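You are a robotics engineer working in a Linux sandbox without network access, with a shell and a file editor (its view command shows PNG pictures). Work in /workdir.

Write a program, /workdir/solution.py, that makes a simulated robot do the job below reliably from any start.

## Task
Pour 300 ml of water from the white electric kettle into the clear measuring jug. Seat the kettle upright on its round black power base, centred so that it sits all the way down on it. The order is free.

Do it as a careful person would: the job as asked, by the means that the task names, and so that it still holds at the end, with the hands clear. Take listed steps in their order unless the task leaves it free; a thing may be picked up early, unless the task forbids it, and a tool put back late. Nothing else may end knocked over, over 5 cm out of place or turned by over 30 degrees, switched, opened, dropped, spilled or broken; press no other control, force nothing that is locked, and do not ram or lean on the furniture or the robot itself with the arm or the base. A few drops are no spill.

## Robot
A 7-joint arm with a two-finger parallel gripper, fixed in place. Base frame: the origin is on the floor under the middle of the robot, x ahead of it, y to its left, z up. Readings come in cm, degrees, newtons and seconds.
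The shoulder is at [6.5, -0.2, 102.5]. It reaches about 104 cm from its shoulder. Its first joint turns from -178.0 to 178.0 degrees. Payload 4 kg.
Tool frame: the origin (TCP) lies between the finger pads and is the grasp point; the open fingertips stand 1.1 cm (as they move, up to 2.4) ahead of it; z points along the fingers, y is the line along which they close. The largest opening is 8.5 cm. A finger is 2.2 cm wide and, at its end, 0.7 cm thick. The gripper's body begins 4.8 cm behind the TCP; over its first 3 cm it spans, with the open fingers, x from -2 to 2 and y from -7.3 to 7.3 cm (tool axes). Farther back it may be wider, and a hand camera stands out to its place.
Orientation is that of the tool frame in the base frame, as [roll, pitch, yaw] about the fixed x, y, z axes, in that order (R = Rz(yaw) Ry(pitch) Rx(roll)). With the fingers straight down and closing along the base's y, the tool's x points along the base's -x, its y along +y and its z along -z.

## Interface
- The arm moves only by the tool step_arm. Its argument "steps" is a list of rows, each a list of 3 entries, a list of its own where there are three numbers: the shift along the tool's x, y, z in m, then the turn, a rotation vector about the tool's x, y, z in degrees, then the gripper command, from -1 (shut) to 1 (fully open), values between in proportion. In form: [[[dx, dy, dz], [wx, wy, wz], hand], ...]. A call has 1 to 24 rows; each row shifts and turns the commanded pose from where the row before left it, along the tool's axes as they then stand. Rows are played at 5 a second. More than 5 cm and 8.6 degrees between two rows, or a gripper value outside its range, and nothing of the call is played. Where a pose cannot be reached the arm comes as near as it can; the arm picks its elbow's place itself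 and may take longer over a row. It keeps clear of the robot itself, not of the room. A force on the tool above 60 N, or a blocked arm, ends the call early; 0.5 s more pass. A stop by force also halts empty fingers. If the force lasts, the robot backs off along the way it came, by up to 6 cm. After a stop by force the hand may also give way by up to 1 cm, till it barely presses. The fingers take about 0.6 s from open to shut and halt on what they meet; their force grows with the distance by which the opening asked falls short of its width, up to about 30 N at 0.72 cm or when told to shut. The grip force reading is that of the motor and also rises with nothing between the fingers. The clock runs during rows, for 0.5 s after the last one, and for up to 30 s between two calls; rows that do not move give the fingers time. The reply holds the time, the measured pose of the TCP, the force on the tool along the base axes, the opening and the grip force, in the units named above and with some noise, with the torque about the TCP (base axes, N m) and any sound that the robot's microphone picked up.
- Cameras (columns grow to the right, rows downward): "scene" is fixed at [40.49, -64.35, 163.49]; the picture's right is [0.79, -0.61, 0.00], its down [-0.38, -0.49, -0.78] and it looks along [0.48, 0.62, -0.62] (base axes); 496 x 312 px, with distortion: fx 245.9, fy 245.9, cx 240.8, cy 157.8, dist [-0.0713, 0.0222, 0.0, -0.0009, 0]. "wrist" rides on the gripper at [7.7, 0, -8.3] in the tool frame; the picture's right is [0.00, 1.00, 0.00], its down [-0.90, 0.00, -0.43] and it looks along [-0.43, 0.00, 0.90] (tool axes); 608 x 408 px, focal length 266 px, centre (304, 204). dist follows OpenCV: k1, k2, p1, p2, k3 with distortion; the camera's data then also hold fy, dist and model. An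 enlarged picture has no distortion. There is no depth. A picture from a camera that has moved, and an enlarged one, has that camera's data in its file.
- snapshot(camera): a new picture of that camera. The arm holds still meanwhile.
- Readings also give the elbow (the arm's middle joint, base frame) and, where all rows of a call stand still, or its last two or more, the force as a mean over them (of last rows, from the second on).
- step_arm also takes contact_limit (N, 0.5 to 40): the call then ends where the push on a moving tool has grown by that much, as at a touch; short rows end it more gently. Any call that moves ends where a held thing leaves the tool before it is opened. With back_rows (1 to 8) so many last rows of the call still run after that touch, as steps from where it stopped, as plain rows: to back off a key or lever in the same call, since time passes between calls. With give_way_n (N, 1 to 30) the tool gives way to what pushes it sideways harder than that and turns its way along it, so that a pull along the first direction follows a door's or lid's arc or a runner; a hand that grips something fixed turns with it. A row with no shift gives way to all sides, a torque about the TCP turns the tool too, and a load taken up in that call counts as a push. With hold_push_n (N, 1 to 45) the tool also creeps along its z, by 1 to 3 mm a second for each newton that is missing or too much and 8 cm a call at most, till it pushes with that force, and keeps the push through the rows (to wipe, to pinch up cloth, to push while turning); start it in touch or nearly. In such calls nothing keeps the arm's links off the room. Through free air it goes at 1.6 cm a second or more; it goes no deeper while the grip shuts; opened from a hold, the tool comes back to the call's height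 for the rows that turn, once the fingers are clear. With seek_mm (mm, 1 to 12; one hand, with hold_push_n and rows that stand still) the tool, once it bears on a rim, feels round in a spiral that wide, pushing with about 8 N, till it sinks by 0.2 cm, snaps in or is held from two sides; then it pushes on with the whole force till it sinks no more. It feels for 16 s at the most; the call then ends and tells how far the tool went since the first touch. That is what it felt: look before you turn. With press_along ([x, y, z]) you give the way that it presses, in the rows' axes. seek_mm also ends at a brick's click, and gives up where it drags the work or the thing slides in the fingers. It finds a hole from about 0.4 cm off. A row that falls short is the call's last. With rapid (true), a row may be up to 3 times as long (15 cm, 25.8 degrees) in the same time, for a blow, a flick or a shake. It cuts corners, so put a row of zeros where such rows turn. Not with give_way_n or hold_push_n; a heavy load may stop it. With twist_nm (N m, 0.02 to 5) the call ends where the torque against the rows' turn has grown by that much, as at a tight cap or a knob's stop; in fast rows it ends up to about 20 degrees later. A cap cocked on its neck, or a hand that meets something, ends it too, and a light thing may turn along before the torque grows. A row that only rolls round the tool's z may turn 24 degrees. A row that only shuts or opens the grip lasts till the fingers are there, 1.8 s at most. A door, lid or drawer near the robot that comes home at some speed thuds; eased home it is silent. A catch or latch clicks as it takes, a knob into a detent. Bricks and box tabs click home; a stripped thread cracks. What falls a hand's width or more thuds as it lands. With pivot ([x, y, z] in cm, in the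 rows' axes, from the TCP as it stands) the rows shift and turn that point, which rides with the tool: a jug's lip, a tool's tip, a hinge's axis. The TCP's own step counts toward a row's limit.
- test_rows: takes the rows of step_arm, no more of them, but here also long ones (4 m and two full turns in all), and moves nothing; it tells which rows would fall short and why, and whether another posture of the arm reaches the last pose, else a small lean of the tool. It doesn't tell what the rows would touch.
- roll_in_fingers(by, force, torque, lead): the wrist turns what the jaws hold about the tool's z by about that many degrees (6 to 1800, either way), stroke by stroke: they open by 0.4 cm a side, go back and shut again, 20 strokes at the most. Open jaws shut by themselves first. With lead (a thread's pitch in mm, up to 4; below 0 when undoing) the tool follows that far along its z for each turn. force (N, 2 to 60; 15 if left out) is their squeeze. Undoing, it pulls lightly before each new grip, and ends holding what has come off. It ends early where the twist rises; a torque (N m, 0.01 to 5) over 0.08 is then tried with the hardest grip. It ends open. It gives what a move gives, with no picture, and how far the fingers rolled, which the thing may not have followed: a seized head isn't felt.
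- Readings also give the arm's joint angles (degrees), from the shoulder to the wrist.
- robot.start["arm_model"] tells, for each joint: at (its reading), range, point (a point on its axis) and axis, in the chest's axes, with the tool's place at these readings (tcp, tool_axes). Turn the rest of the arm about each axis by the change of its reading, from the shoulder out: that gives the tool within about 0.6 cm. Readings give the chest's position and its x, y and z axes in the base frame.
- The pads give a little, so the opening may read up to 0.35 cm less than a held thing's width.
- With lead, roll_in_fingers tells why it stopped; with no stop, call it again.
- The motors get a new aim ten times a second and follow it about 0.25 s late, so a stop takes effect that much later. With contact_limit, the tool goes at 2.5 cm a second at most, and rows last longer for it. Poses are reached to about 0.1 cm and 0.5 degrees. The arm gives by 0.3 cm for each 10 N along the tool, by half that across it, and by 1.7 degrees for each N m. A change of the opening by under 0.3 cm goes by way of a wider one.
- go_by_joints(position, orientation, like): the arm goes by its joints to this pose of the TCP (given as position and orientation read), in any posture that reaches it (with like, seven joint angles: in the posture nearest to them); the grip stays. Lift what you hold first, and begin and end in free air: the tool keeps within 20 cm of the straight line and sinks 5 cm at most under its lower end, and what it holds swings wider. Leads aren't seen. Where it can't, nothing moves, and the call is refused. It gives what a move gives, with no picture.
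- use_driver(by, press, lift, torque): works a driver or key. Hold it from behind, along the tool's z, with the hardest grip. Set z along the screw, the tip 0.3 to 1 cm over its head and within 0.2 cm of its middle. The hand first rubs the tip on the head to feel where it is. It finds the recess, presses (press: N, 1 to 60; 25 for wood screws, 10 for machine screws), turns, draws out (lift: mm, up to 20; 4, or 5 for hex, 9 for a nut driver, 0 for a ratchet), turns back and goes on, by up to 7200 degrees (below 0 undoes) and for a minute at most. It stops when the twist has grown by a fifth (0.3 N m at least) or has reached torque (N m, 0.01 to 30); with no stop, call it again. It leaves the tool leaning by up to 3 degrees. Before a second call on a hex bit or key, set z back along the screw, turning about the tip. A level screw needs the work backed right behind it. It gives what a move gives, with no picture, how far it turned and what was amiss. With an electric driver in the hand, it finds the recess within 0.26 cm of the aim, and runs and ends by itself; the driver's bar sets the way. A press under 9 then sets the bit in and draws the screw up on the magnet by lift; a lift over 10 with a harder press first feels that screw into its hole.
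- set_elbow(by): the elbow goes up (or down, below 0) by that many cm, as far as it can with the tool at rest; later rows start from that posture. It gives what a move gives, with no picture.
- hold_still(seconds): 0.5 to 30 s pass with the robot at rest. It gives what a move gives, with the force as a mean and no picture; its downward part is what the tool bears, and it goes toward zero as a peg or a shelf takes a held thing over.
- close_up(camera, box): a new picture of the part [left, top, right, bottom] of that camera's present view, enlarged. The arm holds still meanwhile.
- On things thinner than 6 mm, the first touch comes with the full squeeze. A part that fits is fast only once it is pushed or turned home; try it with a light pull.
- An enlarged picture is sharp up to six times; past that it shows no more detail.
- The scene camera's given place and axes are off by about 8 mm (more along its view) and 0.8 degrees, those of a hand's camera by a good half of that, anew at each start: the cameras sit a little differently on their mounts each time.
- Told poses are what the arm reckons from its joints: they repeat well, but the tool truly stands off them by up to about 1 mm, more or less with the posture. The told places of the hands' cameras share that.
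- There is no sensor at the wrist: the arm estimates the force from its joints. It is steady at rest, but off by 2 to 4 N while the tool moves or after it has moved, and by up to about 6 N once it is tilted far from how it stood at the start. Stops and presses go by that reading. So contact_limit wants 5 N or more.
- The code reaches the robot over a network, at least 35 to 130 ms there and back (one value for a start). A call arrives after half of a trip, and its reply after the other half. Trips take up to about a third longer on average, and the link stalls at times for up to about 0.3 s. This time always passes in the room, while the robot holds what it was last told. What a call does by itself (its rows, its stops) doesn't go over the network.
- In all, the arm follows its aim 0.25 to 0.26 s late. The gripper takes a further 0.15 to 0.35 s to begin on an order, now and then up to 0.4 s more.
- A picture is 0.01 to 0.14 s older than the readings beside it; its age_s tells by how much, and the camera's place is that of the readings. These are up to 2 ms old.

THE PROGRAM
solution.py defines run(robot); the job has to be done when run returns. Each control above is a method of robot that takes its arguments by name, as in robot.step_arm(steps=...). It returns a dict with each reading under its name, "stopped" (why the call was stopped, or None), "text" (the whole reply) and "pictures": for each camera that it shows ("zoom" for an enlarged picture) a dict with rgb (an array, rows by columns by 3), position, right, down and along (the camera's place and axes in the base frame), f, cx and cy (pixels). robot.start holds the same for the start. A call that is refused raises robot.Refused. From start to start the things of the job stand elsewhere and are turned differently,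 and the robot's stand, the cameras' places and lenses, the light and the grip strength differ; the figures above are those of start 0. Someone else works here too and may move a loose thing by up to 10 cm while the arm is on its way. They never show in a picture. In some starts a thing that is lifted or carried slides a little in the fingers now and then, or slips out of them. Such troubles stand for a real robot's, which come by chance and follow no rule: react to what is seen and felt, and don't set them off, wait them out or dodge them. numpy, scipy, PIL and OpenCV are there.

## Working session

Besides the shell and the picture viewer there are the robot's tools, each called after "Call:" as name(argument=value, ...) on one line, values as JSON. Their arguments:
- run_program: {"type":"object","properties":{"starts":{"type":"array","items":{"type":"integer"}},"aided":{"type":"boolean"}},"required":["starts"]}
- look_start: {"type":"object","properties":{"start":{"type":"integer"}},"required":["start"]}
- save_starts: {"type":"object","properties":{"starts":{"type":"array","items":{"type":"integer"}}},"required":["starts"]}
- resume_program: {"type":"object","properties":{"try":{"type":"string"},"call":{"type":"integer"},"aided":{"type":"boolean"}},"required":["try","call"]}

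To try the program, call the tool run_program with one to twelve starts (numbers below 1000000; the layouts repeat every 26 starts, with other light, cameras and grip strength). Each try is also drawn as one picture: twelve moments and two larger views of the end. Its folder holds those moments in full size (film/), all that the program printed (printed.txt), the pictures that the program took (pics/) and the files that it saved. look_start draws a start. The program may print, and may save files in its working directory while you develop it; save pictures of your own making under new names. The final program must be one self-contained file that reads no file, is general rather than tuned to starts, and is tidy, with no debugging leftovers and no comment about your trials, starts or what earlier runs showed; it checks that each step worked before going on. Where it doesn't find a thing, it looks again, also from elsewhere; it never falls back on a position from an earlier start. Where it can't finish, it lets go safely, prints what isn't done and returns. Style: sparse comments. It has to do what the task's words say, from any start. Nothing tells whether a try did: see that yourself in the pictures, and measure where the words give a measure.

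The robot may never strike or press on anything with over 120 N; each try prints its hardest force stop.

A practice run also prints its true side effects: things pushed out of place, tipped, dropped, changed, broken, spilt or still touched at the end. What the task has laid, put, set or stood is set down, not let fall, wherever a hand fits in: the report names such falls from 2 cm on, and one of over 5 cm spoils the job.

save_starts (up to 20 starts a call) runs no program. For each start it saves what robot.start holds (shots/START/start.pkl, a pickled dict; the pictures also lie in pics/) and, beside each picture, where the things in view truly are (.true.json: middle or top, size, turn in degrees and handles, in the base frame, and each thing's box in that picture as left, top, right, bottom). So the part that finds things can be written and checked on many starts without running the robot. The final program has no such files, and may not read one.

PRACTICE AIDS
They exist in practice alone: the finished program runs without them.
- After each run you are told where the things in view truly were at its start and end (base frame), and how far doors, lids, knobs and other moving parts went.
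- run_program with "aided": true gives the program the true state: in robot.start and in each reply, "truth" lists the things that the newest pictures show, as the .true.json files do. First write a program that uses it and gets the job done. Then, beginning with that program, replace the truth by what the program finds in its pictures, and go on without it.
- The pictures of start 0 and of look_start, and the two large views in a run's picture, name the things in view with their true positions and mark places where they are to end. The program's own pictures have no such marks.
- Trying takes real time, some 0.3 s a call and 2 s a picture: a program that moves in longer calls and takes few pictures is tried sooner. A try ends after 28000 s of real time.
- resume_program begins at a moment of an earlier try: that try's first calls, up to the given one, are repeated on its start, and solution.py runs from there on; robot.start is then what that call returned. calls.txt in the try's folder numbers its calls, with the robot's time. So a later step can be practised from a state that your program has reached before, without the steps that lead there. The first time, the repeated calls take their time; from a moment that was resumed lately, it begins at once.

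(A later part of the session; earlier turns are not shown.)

Call:
run_program(starts=[1076,1077,1078,1079,1080,1081,1082,1083,1084,1085,1086,1087])

```text
start 1076: the program ran to its end; ended at 204 s after 149 calls; force stops 0; side effects: none; picture: runs/056_start1076/film.png
truly, at the start (base frame, cm): electric kettle middle [35.8, 35.6, 97.8], turned 175.0 degrees; measuring jug middle [40.0, 15.3, 95.2], turned 178.0 degrees; kettle base top [77.8, 29.6, 89.7], turned 178.0 degrees; dish cloth middle [40.9, -6.3, 89.4], its own corners [[38.8, -2.6, 88.1], [35.0, -8.3, 88.1], [48.1, -13.5, 88.1], [50.4, 5.1, 88.1]], 30% lying open; kettle lid middle [38.6, 35.3, 107.9], turned to -0.0 degrees (shut 0.0, open 82.0); kitchen scale tare button middle [57.9, 2.0, 89.9], slid to -0.0 (shut 0.0, open 0.2); teapot lid middle [69.4, -12.5, 100.9], turned 0.0 degrees
truly, at the end (base frame, cm): electric kettle middle [76.4, 26.9, 99.4], turned -112.0 degrees; measuring jug middle [40.0, 15.3, 95.2], turned 178.0 degrees; kettle lid middle [77.5, 29.5, 109.5], turned to -0.0 degrees (shut 0.0, open 82.0); lunch box lid middle [97.1, 20.0, 115.0], turned to -0.0 degrees (shut 0.0, open 105.0); kettle switch middle [66.6, 28.4, 91.8], turned to 0.0 degrees (shut 0.0, open 14.0); lunch box middle [97.4, 20.0, 110.4], turned -93.0 degrees; lid middle [84.0, 1.0, 104.7], turned -90.0 degrees; kettle base middle [77.8, 29.6, 89.1], turned 178.0 degrees; teacup middle [97.4, 41.0, 111.4], turned -60.0 degrees; kettle base cord middle [81.9, 16.3, 90.7]; kettle base plug middle [91.9, 13.0, 97.5], turned -90.0 degrees; kitchen scale middle [66.5, 7.5, 88.9], turned -90.0 degrees; tumbler middle [64.2, 50.5, 95.0], turned -90.0 degrees; glass storage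 jar middle [84.0, 1.0, 96.2], turned -90.0 degrees; cereal bowl middle [97.4, -2.0, 111.7], turned -90.0 degrees; teaspoon middle [51.7, 50.0, 88.7], turned -76.0 degrees
truly, parts that move: kettle lid turns from 0 (shut) to 82 (open) degrees: -0 at the start, -0 to -0 on the way, -0 at the end; kitchen scale tare button slides from 0 (shut) to 2 (open) mm: -0 at the start, -0 to -0 on the way, -0 at the end; kettle switch turns from 0 (shut) to 14 (open) degrees: -0 at the start, -0 to -0 on the way, 0 at the end; top drawer slides from 0 (shut) to 475 (open) mm: 0 at the start, 0 to 0 on the way, 0 at the end; second drawer slides from 0 (shut) to 475 (open) mm: 0 at the start, 0 to 0 on the way, 0 at the end; lunch box lid turns from 0 (shut) to 105 (open) degrees: -0 at the start, -0 to -0 on the way, -0 at the end
Done: the jug holds about 297 ml and the kettle is seated on its base.

start 1077: the program ran to its end; ended at 198 s after 142 calls; force stops 0; side effects: none; picture: runs/056_start1077/film.png
truly, at the start (base frame, cm): electric kettle middle [33.1, 45.5, 97.8], turned 134.0 degrees; measuring jug middle [35.3, 14.7, 95.2], turned 17.0 degrees; kettle base top [74.0, 30.0, 89.7], turned -90.0 degrees; kettle lid middle [35.0, 43.5, 107.9], turned to -0.0 degrees (shut 0.0, open 82.0); kitchen scale tare button middle [57.9, 2.0, 89.9], slid to -0.0 (shut 0.0, open 0.2); dish cloth middle [40.9, -6.3, 89.4], its own corners [[38.8, -2.6, 88.1], [35.0, -8.3, 88.1], [48.1, -13.5, 88.1], [50.4, 5.1, 88.1]], 30% lying open; kitchen scale middle [66.5, 7.5, 88.9], turned -90.0 degrees
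truly, at the end (base frame, cm): electric kettle middle [72.8, 27.3, 99.4], turned -113.0 degrees; measuring jug middle [35.3, 14.7, 95.2], turned 17.0 degrees; kettle lid middle [74.0, 29.9, 109.5], turned to -0.0 degrees (shut 0.0, open 82.0); kettle switch middle [63.0, 28.9, 91.8], turned to 0.0 degrees (shut 0.0, open 14.0); lunch box lid middle [97.1, 20.0, 115.0], turned to -0.0 degrees (shut 0.0, open 105.0); kettle base middle [74.0, 30.0, 89.1], turned -90.0 degrees; lid middle [84.0, 1.0, 104.7], turned -90.0 degrees; lunch box middle [97.4, 20.0, 110.4], turned -93.0 degrees; kitchen scale middle [66.5, 7.5, 88.9], turned -90.0 degrees; tumbler middle [64.2, 50.5, 95.0], turned -90.0 degrees; teacup middle [97.4, 41.0, 111.4], turned -60.0 degrees; kettle base plug middle [91.9, 13.0, 97.5], turned -90.0 degrees; kettle base cord middle [87.7, 18.2, 89.3]; glass storage jar middle [84.0, 1.0, 96.2], turned -90.0 degrees; teaspoon middle [51.0, 49.5, 88.7], turned -82.0 degrees; teapot lid middle [69.4, -12.5, 100.9], turned 0.0 degrees
truly, parts that move: kettle lid turns from 0 (shut) to 82 (open) degrees: -0 at the start, -0 to -0 on the way, -0 at the end; kitchen scale tare button slides from 0 (shut) to 2 (open) mm: -0 at the start, -0 to -0 on the way, -0 at the end; kettle switch turns from 0 (shut) to 14 (open) degrees: -0 at the start, -0 to -0 on the way, 0 at the end; top drawer slides from 0 (shut) to 475 (open) mm: 0 at the start, 0 to 0 on the way, 0 at the end; second drawer slides from 0 (shut) to 475 (open) mm: 0 at the start, 0 to 0 on the way, 0 at the end; lunch box lid turns from 0 (shut) to 105 (open) degrees: -0 at the start, -0 to -0 on the way, -0 at the end
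Done: the jug holds about 299 ml and the kettle is seated on its base.

start 1078: the program ran to its end; ended at 420 s after 276 calls; force stops 0; side effects: kettle base was pushed out of place; picture: runs/056_start1078/film.png
truly, at the start (base frame, cm): electric kettle middle [41.2, 44.7, 97.8], turned 12.0 degrees; measuring jug middle [45.4, 1.5, 95.2], turned 72.0 degrees; kettle base top [90.2, 13.2, 91.0], turned -83.0 degrees; kettle lid middle [38.4, 44.1, 107.9], turned to -0.0 degrees (shut 0.0, open 82.0); kettle switch middle [45.6, 35.8, 90.2], turned to -0.0 degrees (shut 0.0, open 14.0); teaspoon middle [61.0, 39.5, 88.7], turned -82.0 degrees
truly, at the end (base frame, cm): electric kettle middle [88.1, 10.5, 99.7], turned -121.0 degrees; measuring jug middle [45.4, 1.5, 95.2], turned 72.0 degrees; kettle lid middle [89.4, 13.2, 109.7], turned to -0.0 degrees (shut 0.0, open 82.0); lunch box lid middle [107.1, 10.0, 115.0], turned to -0.0 degrees (shut 0.0, open 105.0); lid middle [94.0, -9.0, 104.7], turned -90.0 degrees; kettle switch middle [78.7, 13.2, 91.9], turned to 0.0 degrees (shut 0.0, open 14.0); lunch box middle [107.4, 10.0, 110.4], turned -93.0 degrees; kettle base plug middle [101.9, 3.0, 97.5], turned -90.0 degrees; kitchen scale middle [75.9, -2.7, 88.9], turned -90.0 degrees; kettle base middle [90.3, 12.7, 89.4], turned -89.0 degrees; glass storage jar middle [94.0, -9.0, 96.2], turned -90.0 degrees; teacup middle [107.4, 31.0, 111.4], turned -60.0 degrees; cereal bowl middle [107.4, -12.0, 111.7], turned -90.0 degrees; teapot lid middle [79.4, -22.5, 100.9], turned 0.0 degrees; kettle base cord middle [100.9, 6.2, 89.5]; tumbler middle [74.2, 40.5, 95.0], turned -90.0 degrees
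truly, parts that move: kettle lid turns from 0 (shut) to 82 (open) degrees: -0 at the start, -0 to -0 on the way, -0 at the end; kettle switch turns from 0 (shut) to 14 (open) degrees: -0 at the start, -0 to -0 on the way, 0 at the end; lunch box lid turns from 0 (shut) to 105 (open) degrees: -0 at the start, -0 to -0 on the way, -0 at the end; kitchen scale tare button slides from 0 (shut) to 2 (open) mm: -0 at the start, -0 to -0 on the way, -0 at the end; dial turns from 0 (shut) to 355 (open) degrees: 0 at the start, 0 to 0 on the way, 0 at the end; top drawer slides from 0 (shut) to 475 (open) mm: 0 at the start, 0 to 0 on the way, 0 at the end
Done: the jug holds about 298 ml and the kettle is seated on its base.

start 1079: the program ran to its end; ended at 222 s after 157 calls; force stops 0; side effects: none; picture: runs/056_start1079/film.png
truly, at the start (base frame, cm): electric kettle middle [38.8, 29.5, 97.8], turned -41.0 degrees; measuring jug middle [37.9, -3.1, 95.2], turned -122.0 degrees; kettle base top [79.0, 15.0, 89.7], turned -90.0 degrees; kettle lid middle [36.7, 31.4, 107.9], turned to -0.0 degrees (shut 0.0, open 82.0); kettle switch middle [34.4, 20.6, 90.2], turned to -0.0 degrees (shut 0.0, open 14.0); dish cloth middle [45.9, -21.3, 89.4], its own corners [[43.8, -17.6, 88.1], [40.0, -23.3, 88.1], [53.1, -28.5, 88.1], [55.4, -9.9, 88.1]], 30% lying open; kitchen scale tare button middle [62.9, -13.0, 89.9], slid to -0.0 (shut 0.0, open 0.2)
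truly, at the end (base frame, cm): electric kettle middle [77.4, 12.3, 99.4], turned -117.0 degrees; measuring jug middle [37.9, -3.1, 95.2], turned -122.0 degrees; kettle lid middle [78.7, 14.8, 109.5], turned to -0.0 degrees (shut 0.0, open 82.0); kettle switch middle [67.7, 14.6, 91.8], turned to 0.0 degrees (shut 0.0, open 14.0); lunch box lid middle [102.1, 5.0, 115.0], turned to -0.0 degrees (shut 0.0, open 105.0); kettle base middle [79.0, 15.0, 89.1], turned -90.0 degrees; lid middle [89.0, -14.0, 104.7], turned -90.0 degrees; lunch box middle [102.4, 5.0, 110.4], turned -93.0 degrees; tumbler middle [69.2, 35.5, 95.0], turned -90.0 degrees; kitchen scale middle [71.5, -7.5, 88.9], turned -90.0 degrees; teacup middle [102.4, 26.0, 111.4], turned -60.0 degrees; kettle base plug middle [96.9, -2.0, 97.5], turned -90.0 degrees; kitchen scale tare button middle [62.9, -13.0, 89.9], slid to -0.0 (shut 0.0, open 0.2); teaspoon middle [56.0, 34.5, 88.7], turned -82.0 degrees; kettle base cord middle [92.7, 3.2, 89.3]; glass storage jar middle [89.0, -14.0, 96.2], turned -90.0 degrees
truly, parts that move: kettle lid turns from 0 (shut) to 82 (open) degrees: -0 at the start, -0 to -0 on the way, -0 at the end; kettle switch turns from 0 (shut) to 14 (open) degrees: -0 at the start, -0 to -0 on the way, 0 at the end; kitchen scale tare button slides from 0 (shut) to 2 (open) mm: -0 at the start, -0 to -0 on the way, -0 at the end; top drawer slides from 0 (shut) to 475 (open) mm: 0 at the start, 0 to 0 on the way, 0 at the end; second drawer slides from 0 (shut) to 475 (open) mm: 0 at the start, 0 to 0 on the way, 0 at the end; lunch box lid turns from 0 (shut) to 105 (open) degrees: -0 at the start, -0 to -0 on the way, -0 at the end
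Done: the jug holds about 296 ml and the kettle is seated on its base.

start 1080: the program ran to its end; ended at 243 s after 158 calls; force stops 0; side effects: none; picture: runs/056_start1080/film.png
truly, at the start (base frame, cm): electric kettle middle [37.4, 21.6, 97.8], turned -119.0 degrees; measuring jug middle [31.4, -5.9, 95.2], turned 81.0 degrees; kettle base top [82.4, 15.4, 89.7], turned 179.0 degrees; kettle lid middle [38.8, 24.1, 107.9], turned to -0.0 degrees (shut 0.0, open 82.0); kettle switch middle [27.8, 24.2, 90.2], turned to -0.0 degrees (shut 0.0, open 14.0); dish cloth middle [45.9, -21.3, 89.4], its own corners [[43.8, -17.6, 88.1], [40.0, -23.3, 88.1], [53.1, -28.5, 88.1], [55.4, -9.9, 88.1]], 30% lying open
truly, at the end (base frame, cm): electric kettle middle [82.3, 12.1, 99.4], turned -87.0 degrees; measuring jug middle [31.4, -5.9, 95.2], turned 81.0 degrees; kettle lid middle [82.2, 14.9, 109.5], turned to -0.0 degrees (shut 0.0, open 82.0); lunch box lid middle [102.1, 5.0, 115.0], turned to -0.0 degrees (shut 0.0, open 105.0); lid middle [89.0, -14.0, 104.7], turned -90.0 degrees; lunch box middle [102.4, 5.0, 110.4], turned -93.0 degrees; kettle switch middle [72.8, 9.2, 91.8], turned to 0.0 degrees (shut 0.0, open 14.0); kettle base plug middle [96.9, -2.0, 97.5], turned -90.0 degrees; kettle base cord middle [86.9, 1.8, 90.8]; teacup middle [102.4, 26.0, 111.4], turned -60.0 degrees; kettle base middle [82.4, 15.4, 89.1], turned 179.0 degrees; kitchen scale middle [71.5, -7.5, 88.9], turned -90.0 degrees; cereal bowl middle [102.4, -17.0, 111.7], turned -90.0 degrees; glass storage jar middle [89.0, -14.0, 96.2], turned -90.0 degrees; teapot lid middle [74.4, -27.5, 100.9], turned 0.0 degrees; tumbler middle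 [69.2, 35.5, 95.0], turned -90.0 degrees
truly, parts that move: kettle lid turns from 0 (shut) to 82 (open) degrees: -0 at the start, -0 to -0 on the way, -0 at the end; kettle switch turns from 0 (shut) to 14 (open) degrees: -0 at the start, -0 to -0 on the way, 0 at the end; kitchen scale tare button slides from 0 (shut) to 2 (open) mm: -0 at the start, -0 to -0 on the way, -0 at the end; top drawer slides from 0 (shut) to 475 (open) mm: 0 at the start, 0 to 0 on the way, 0 at the end; second drawer slides from 0 (shut) to 475 (open) mm: 0 at the start, 0 to 0 on the way, 0 at the end; lunch box lid turns from 0 (shut) to 105 (open) degrees: -0 at the start, -0 to -0 on the way, -0 at the end
Done: the jug holds about 297 ml and the kettle is seated on its base.

start 1081: the program ran to its end; ended at 228 s after 159 calls; force stops 0; side effects: none; picture: runs/056_start1081/film.png
truly, at the start (base frame, cm): electric kettle middle [32.9, 25.9, 97.8], turned -120.0 degrees; measuring jug middle [33.3, -5.5, 95.2], turned -14.0 degrees; kettle base top [66.8, 12.8, 89.7], turned -88.0 degrees; kettle lid middle [34.4, 28.3, 107.9], turned to -0.0 degrees (shut 0.0, open 82.0); kettle switch middle [23.4, 28.6, 90.2], turned to -0.0 degrees (shut 0.0, open 14.0)
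truly, at the end (base frame, cm): electric kettle middle [65.4, 10.0, 99.4], turned -118.0 degrees; measuring jug middle [33.3, -5.5, 95.2], turned -14.0 degrees; kettle lid middle [66.7, 12.5, 109.5], turned to -0.0 degrees (shut 0.0, open 82.0); kettle switch middle [55.7, 12.4, 91.8], turned to 0.0 degrees (shut 0.0, open 14.0); kettle base middle [66.8, 12.8, 89.1], turned -88.0 degrees; kitchen scale middle [66.5, -7.5, 88.9], turned -90.0 degrees; kitchen scale tare button middle [57.9, -13.0, 89.9], slid to -0.0 (shut 0.0, open 0.2); lid middle [84.0, -14.0, 104.7], turned -90.0 degrees; tumbler middle [64.2, 35.5, 95.0], turned -90.0 degrees; lunch box lid middle [97.1, 5.0, 115.0], turned to -0.0 degrees (shut 0.0, open 105.0); teaspoon middle [51.0, 34.5, 88.7], turned -82.0 degrees; kettle base cord middle [83.7, 3.2, 89.9]; lunch box middle [97.4, 5.0, 110.4], turned -93.0 degrees; kettle base plug middle [91.9, -2.0, 97.5], turned -90.0 degrees
truly, parts that move: kettle lid turns from 0 (shut) to 82 (open) degrees: -0 at the start, -0 to -0 on the way, -0 at the end; kettle switch turns from 0 (shut) to 14 (open) degrees: -0 at the start, -0 to -0 on the way, 0 at the end; kitchen scale tare button slides from 0 (shut) to 2 (open) mm: -0 at the start, -0 to -0 on the way, -0 at the end; top drawer slides from 0 (shut) to 475 (open) mm: 0 at the start, 0 to 0 on the way, 0 at the end; second drawer slides from 0 (shut) to 475 (open) mm: 0 at the start, 0 to 0 on the way, 0 at the end; lunch box lid turns from 0 (shut) to 105 (open) degrees: -0 at the start, -0 to -0 on the way, -0 at the end
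Done: the jug holds about 297 ml and the kettle is seated on its base.

start 1082: the program ran to its end; ended at 193 s after 142 calls; force stops 0; side effects: none; picture: runs/056_start1082/film.png
truly, at the start (base frame, cm): electric kettle middle [36.5, 44.5, 97.8], turned 3.0 degrees; measuring jug middle [42.0, 6.8, 95.2], turned -60.0 degrees; kettle base top [71.5, 19.5, 89.7], turned -104.0 degrees; dish cloth middle [45.9, -16.3, 89.4], its own corners [[43.8, -12.6, 88.1], [40.0, -18.3, 88.1], [53.1, -23.5, 88.1], [55.4, -4.9, 88.1]], 30% lying open; kettle lid middle [33.7, 44.4, 107.9], turned to -0.0 degrees (shut 0.0, open 82.0); kitchen scale tare button middle [62.9, -8.0, 89.9], slid to -0.0 (shut 0.0, open 0.2)
truly, at the end (base frame, cm): electric kettle middle [70.0, 16.9, 99.4], turned -118.0 degrees; measuring jug middle [42.0, 6.8, 95.2], turned -60.0 degrees; kettle lid middle [71.3, 19.4, 109.5], turned to -0.0 degrees (shut 0.0, open 82.0); kettle switch middle [60.3, 19.3, 91.8], turned to 0.0 degrees (shut 0.0, open 14.0); kettle base middle [71.5, 19.5, 89.1], turned -104.0 degrees; tumbler middle [69.2, 40.5, 95.0], turned -90.0 degrees; kitchen scale middle [71.5, -2.5, 88.9], turned -90.0 degrees; teaspoon middle [56.0, 39.5, 88.7], turned -82.0 degrees; lid middle [89.0, -9.0, 104.7], turned -90.0 degrees; lunch box lid middle [102.1, 10.0, 115.0], turned to -0.0 degrees (shut 0.0, open 105.0); kettle base cord middle [87.6, 8.0, 90.5]; lunch box middle [102.4, 10.0, 110.4], turned -93.0 degrees
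truly, parts that move: kettle lid turns from 0 (shut) to 82 (open) degrees: -0 at the start, -0 to -0 on the way, -0 at the end; kitchen scale tare button slides from 0 (shut) to 2 (open) mm: -0 at the start, -0 to -0 on the way, -0 at the end; kettle switch turns from 0 (shut) to 14 (open) degrees: -0 at the start, -0 to -0 on the way, 0 at the end; top drawer slides from 0 (shut) to 475 (open) mm: 0 at the start, 0 to 0 on the way, 0 at the end; second drawer slides from 0 (shut) to 475 (open) mm: 0 at the start, 0 to 0 on the way, 0 at the end; lunch box lid turns from 0 (shut) to 105 (open) degrees: -0 at the start, -0 to -0 on the way, -0 at the end
Done: the jug holds about 299 ml and the kettle is seated on its base.

start 1083: the program ran to its end; ended at 209 s after 149 calls; force stops 0; side effects: none; picture: runs/056_start1083/film.png
truly, at the start (base frame, cm): electric kettle middle [30.4, 29.2, 97.8], turned 87.0 degrees; measuring jug middle [29.6, 2.1, 95.2], turned -159.0 degrees; kettle base top [71.4, 20.3, 89.7], turned -72.0 degrees; kettle lid middle [30.2, 26.4, 107.9], turned to -0.0 degrees (shut 0.0, open 82.0); kettle switch middle [40.1, 31.2, 90.2], turned to -0.0 degrees (shut 0.0, open 14.0); teaspoon middle [51.0, 39.5, 88.7], turned -82.0 degrees
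truly, at the end (base frame, cm): electric kettle middle [69.9, 17.5, 99.4], turned -113.0 degrees; measuring jug middle [29.6, 2.1, 95.2], turned -159.0 degrees; kettle lid middle [71.0, 20.0, 109.5], turned to -0.0 degrees (shut 0.0, open 82.0); kettle switch middle [60.1, 19.0, 91.8], turned to 0.0 degrees (shut 0.0, open 14.0); kettle base middle [71.4, 20.3, 89.1], turned -72.0 degrees; lunch box lid middle [97.1, 10.0, 115.0], turned to -0.0 degrees (shut 0.0, open 105.0); lid middle [84.0, -9.0, 104.7], turned -90.0 degrees; kitchen scale middle [66.5, -2.5, 88.9], turned -90.0 degrees; tumbler middle [64.2, 40.5, 95.0], turned -90.0 degrees; lunch box middle [97.4, 10.0, 110.4], turned -93.0 degrees; kitchen scale tare button middle [57.9, -8.0, 89.9], slid to -0.0 (shut 0.0, open 0.2); kettle base plug middle [91.9, 3.0, 97.5], turned -90.0 degrees; teacup middle [97.4, 31.0, 111.4], turned -60.0 degrees; teaspoon middle [51.0, 39.5, 88.7], turned -82.0 degrees; kettle base cord middle [86.4, 10.8, 89.8]; glass storage jar middle [84.0, -9.0, 96.2], turned -90.0 degrees
truly, parts that move: kettle lid turns from 0 (shut) to 82 (open) degrees: -0 at the start, -0 to -0 on the way, -0 at the end; kettle switch turns from 0 (shut) to 14 (open) degrees: -0 at the start, -0 to -0 on the way, 0 at the end; kitchen scale tare button slides from 0 (shut) to 2 (open) mm: -0 at the start, -0 to -0 on the way, -0 at the end; top drawer slides from 0 (shut) to 475 (open) mm: 0 at the start, 0 to 0 on the way, 0 at the end; second drawer slides from 0 (shut) to 475 (open) mm: 0 at the start, 0 to 0 on the way, 0 at the end; lunch box lid turns from 0 (shut) to 105 (open) degrees: -0 at the start, -0 to -0 on the way, -0 at the end
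Done: the jug holds about 298 ml and the kettle is seated on its base.

start 1084: the program ran to its end; ended at 235 s after 162 calls; force stops 0; side effects: none; picture: runs/056_start1084/film.png
truly, at the start (base frame, cm): electric kettle middle [47.0, 24.8, 97.8], turned -90.0 degrees; measuring jug middle [48.0, 3.5, 95.2], turned -90.0 degrees; kettle base top [84.0, 20.0, 89.7], turned -90.0 degrees; kettle lid middle [47.1, 27.6, 107.9], turned to -0.0 degrees (shut 0.0, open 82.0); kettle switch middle [37.3, 22.4, 90.2], turned to -0.0 degrees (shut 0.0, open 14.0)
truly, at the end (base frame, cm): electric kettle middle [81.8, 17.2, 99.4], turned -124.0 degrees; measuring jug middle [48.0, 3.5, 95.2], turned -90.0 degrees; kettle lid middle [83.4, 19.5, 109.5], turned to -0.0 degrees (shut 0.0, open 82.0); kettle switch middle [72.5, 20.5, 91.8], turned to 0.0 degrees (shut 0.0, open 14.0); lunch box lid middle [107.1, 10.0, 115.0], turned to -0.0 degrees (shut 0.0, open 105.0); kettle base middle [84.0, 20.0, 89.1], turned -90.0 degrees; tumbler middle [74.2, 40.5, 95.0], turned -90.0 degrees; lid middle [94.0, -9.0, 104.7], turned -90.0 degrees; lunch box middle [107.4, 10.0, 110.4], turned -93.0 degrees; kitchen scale middle [76.5, -2.5, 88.9], turned -90.0 degrees; teacup middle [107.4, 31.0, 111.4], turned -60.0 degrees; kettle base plug middle [101.9, 3.0, 97.5], turned -90.0 degrees; kitchen scale tare button middle [67.9, -8.0, 89.9], slid to -0.0 (shut 0.0, open 0.2); teaspoon middle [61.0, 39.5, 88.7], turned -82.0 degrees; kettle base cord middle [97.7, 8.2, 89.3]; glass storage jar middle [94.0, -9.0, 96.2], turned -90.0 degrees
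truly, parts that move: kettle lid turns from 0 (shut) to 82 (open) degrees: -0 at the start, -0 to -0 on the way, -0 at the end; kettle switch turns from 0 (shut) to 14 (open) degrees: -0 at the start, -0 to -0 on the way, 0 at the end; top drawer slides from 0 (shut) to 475 (open) mm: 0 at the start, 0 to 0 on the way, 0 at the end; kitchen scale tare button slides from 0 (shut) to 2 (open) mm: -0 at the start, -0 to -0 on the way, -0 at the end; second drawer slides from 0 (shut) to 475 (open) mm: 0 at the start, 0 to 0 on the way, 0 at the end; lunch box lid turns from 0 (shut) to 105 (open) degrees: -0 at the start, -0 to -0 on the way, -0 at the end
Done: the jug holds about 303 ml and the kettle is seated on its base.

start 1085: the program ran to its end; ended at 610 s after 400 calls; force stops 0; side effects: kettle tipped; picture: runs/056_start1085/film.png
truly, at the start (base frame, cm): electric kettle middle [34.4, 22.4, 97.8], turned -90.0 degrees; measuring jug middle [31.8, -7.5, 95.2], turned 162.0 degrees; kettle base top [82.7, 0.8, 90.0], turned -114.0 degrees; kettle lid middle [34.5, 25.2, 107.9], turned to -0.0 degrees (shut 0.0, open 82.0); kettle switch middle [24.7, 20.0, 90.2], turned to -0.0 degrees (shut 0.0, open 14.0); teaspoon middle [51.0, 29.5, 88.7], turned -82.0 degrees; tumbler middle [64.2, 30.5, 95.0], turned -90.0 degrees; tumbler middle [64.2, 40.0, 95.0], turned -90.0 degrees; dish brush middle [50.7, 52.0, 90.0], turned -91.0 degrees
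truly, at the end (base frame, cm): electric kettle middle [82.0, 9.7, 98.4], turned -156.0 degrees; measuring jug middle [31.8, -7.5, 95.2], turned 162.0 degrees; kettle base top [79.6, 4.3, 90.0], turned -111.0 degrees; kettle lid middle [83.4, 2.3, 105.6], turned to -0.0 degrees (shut 0.0, open 82.0); lid middle [84.0, -19.0, 104.7], turned -90.0 degrees; lunch box lid middle [97.1, 0.0, 115.0], turned to -0.0 degrees (shut 0.0, open 105.0); lunch box middle [97.4, 0.0, 110.4], turned -93.0 degrees; kettle base plug middle [91.9, -7.0, 97.5], turned -91.0 degrees; kettle switch middle [74.3, 19.6, 98.6], turned to -0.0 degrees (shut 0.0, open 14.0); kitchen scale middle [65.6, -12.9, 88.9], turned -87.0 degrees; cereal bowl middle [97.4, -22.0, 111.7], turned -90.0 degrees; glass storage jar middle [84.0, -19.0, 96.2], turned -90.0 degrees; teapot lid middle [69.4, -32.5, 100.9], turned 0.0 degrees; kettle base middle [79.6, 4.3, 89.5], turned -111.0 degrees; kettle base cord middle [86.9, -3.3, 90.5]; teacup middle [97.4, 21.0, 111.4], turned -60.0 degrees
truly, parts that move: kettle lid turns from 0 (shut) to 82 (open) degrees: -0 at the start, -0 to -0 on the way, -0 at the end; kettle switch turns from 0 (shut) to 14 (open) degrees: -0 at the start, -0 to -0 on the way, -0 at the end; lunch box lid turns from 0 (shut) to 105 (open) degrees: -0 at the start, -0 to -0 on the way, -0 at the end; kitchen scale tare button slides from 0 (shut) to 2 (open) mm: -0 at the start, -0 to -0 on the way, -0 at the end; dial turns from 0 (shut) to 355 (open) degrees: 0 at the start, 0 to 0 on the way, 0 at the end; top drawer slides from 0 (shut) to 475 (open) mm: 0 at the start, 0 to 0 on the way, 0 at the end; second drawer slides from 0 (shut) to 475 (open) mm: 0 at the start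, 0 to 0 on the way, 0 at the end
Starting over: the kettle is not where it was set down.
Not done: the kettle is not seated on its base.

start 1086: the program ran to its end; ended at 448 s after 322 calls; force stops 0; side effects: none; picture: runs/056_start1086/film.png
truly, at the start (base frame, cm): electric kettle middle [37.0, 25.9, 97.8], turned 175.0 degrees; measuring jug middle [40.2, -3.9, 95.2], turned -174.0 degrees; kettle base top [87.1, 8.5, 90.6], turned 125.0 degrees; kettle lid middle [39.8, 25.6, 107.9], turned to -0.0 degrees (shut 0.0, open 82.0); kettle switch middle [35.4, 35.7, 90.2], turned to -0.0 degrees (shut 0.0, open 14.0); teaspoon middle [56.0, 39.5, 88.7], turned -82.0 degrees
truly, at the end (base frame, cm): electric kettle middle [86.9, 9.8, 99.8], turned -104.0 degrees; measuring jug middle [40.2, -3.9, 95.2], turned -174.0 degrees; kettle lid middle [87.8, 12.9, 109.8], turned to -0.0 degrees (shut 0.0, open 82.0); lunch box lid middle [102.1, 10.0, 115.0], turned to -0.0 degrees (shut 0.0, open 105.0); lid middle [89.0, -9.0, 104.7], turned -90.0 degrees; lunch box middle [102.4, 10.0, 110.4], turned -93.0 degrees; kettle switch middle [76.9, 9.5, 92.3], turned to 0.0 degrees (shut 0.0, open 14.0); kettle base plug middle [96.9, 3.0, 97.5], turned -90.0 degrees; cereal bowl middle [102.4, -12.0, 111.7], turned -90.0 degrees; glass storage jar middle [89.0, -9.0, 96.2], turned -90.0 degrees; kettle base cord middle [89.1, 5.2, 89.7]; kettle base middle [87.6, 11.9, 89.5], turned 128.0 degrees; kitchen scale middle [70.2, -3.4, 88.9], turned -89.0 degrees; teacup middle [102.4, 31.0, 111.4], turned -60.0 degrees; teapot lid middle [74.4, -22.5, 100.9], turned 0.0 degrees; teapot middle [74.0, -22.5, 93.9], turned 0.0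 degrees
truly, parts that move: kettle lid turns from 0 (shut) to 82 (open) degrees: -0 at the start, -0 to -0 on the way, -0 at the end; kettle switch turns from 0 (shut) to 14 (open) degrees: -0 at the start, -0 to -0 on the way, 0 at the end; lunch box lid turns from 0 (shut) to 105 (open) degrees: -0 at the start, -0 to -0 on the way, -0 at the end; kitchen scale tare button slides from 0 (shut) to 2 (open) mm: -0 at the start, -0 to -0 on the way, -0 at the end; dial turns from 0 (shut) to 355 (open) degrees: 0 at the start, 0 to 0 on the way, 0 at the end; top drawer slides from 0 (shut) to 475 (open) mm: 0 at the start, 0 to 0 on the way, 0 at the end
Starting over: the kettle is not where it was set down.
Done: the jug holds about 296 ml and the kettle is seated on its base.

start 1087: the program ran to its end; ended at 218 s after 156 calls; force stops 0; side effects: none; picture: runs/056_start1087/film.png
truly, at the start (base frame, cm): electric kettle middle [27.9, 34.6, 97.8], turned 93.0 degrees; measuring jug middle [30.2, 7.0, 95.2], turned 112.0 degrees; kettle base top [74.0, 20.0, 89.7], turned -90.0 degrees; kettle lid middle [28.0, 31.8, 107.9], turned to -0.0 degrees (shut 0.0, open 82.0); kettle switch middle [37.5, 37.5, 90.2], turned to -0.0 degrees (shut 0.0, open 14.0); teaspoon middle [51.0, 39.5, 88.7], turned -82.0 degrees
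truly, at the end (base frame, cm): electric kettle middle [72.7, 17.4, 99.4], turned -118.0 degrees; measuring jug middle [30.2, 7.0, 95.2], turned 112.0 degrees; kettle lid middle [74.1, 19.8, 109.5], turned to -0.0 degrees (shut 0.0, open 82.0); kettle switch middle [63.0, 19.8, 91.8], turned to 0.0 degrees (shut 0.0, open 14.0); lunch box lid middle [97.1, 10.0, 115.0], turned to -0.0 degrees (shut 0.0, open 105.0); kettle base middle [74.0, 20.0, 89.1], turned -90.0 degrees; lid middle [84.0, -9.0, 104.7], turned -90.0 degrees; lunch box middle [97.4, 10.0, 110.4], turned -93.0 degrees; tumbler middle [64.2, 40.5, 95.0], turned -90.0 degrees; kitchen scale middle [66.5, -2.5, 88.9], turned -90.0 degrees; teacup middle [97.4, 31.0, 111.4], turned -60.0 degrees; kettle base plug middle [91.9, 3.0, 97.5], turned -90.0 degrees; kitchen scale tare button middle [57.9, -8.0, 89.9], slid to -0.0 (shut 0.0, open 0.2); teaspoon middle [51.0, 39.5, 88.7], turned -82.0 degrees; kettle base cord middle [87.7, 8.2, 89.3]; glass storage jar middle [84.0, -9.0, 96.2], turned -90.0 degrees
truly, parts that move: kettle lid turns from 0 (shut) to 82 (open) degrees: -0 at the start, -0 to -0 on the way, -0 at the end; kettle switch turns from 0 (shut) to 14 (open) degrees: -0 at the start, -0 to -0 on the way, 0 at the end; kitchen scale tare button slides from 0 (shut) to 2 (open) mm: -0 at the start, -0 to -0 on the way, -0 at the end; top drawer slides from 0 (shut) to 475 (open) mm: 0 at the start, 0 to 0 on the way, 0 at the end; lunch box lid turns from 0 (shut) to 105 (open) degrees: -0 at the start, -0 to -0 on the way, -0 at the end
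Done: the jug holds about 304 ml and the kettle is seated on its base.
```

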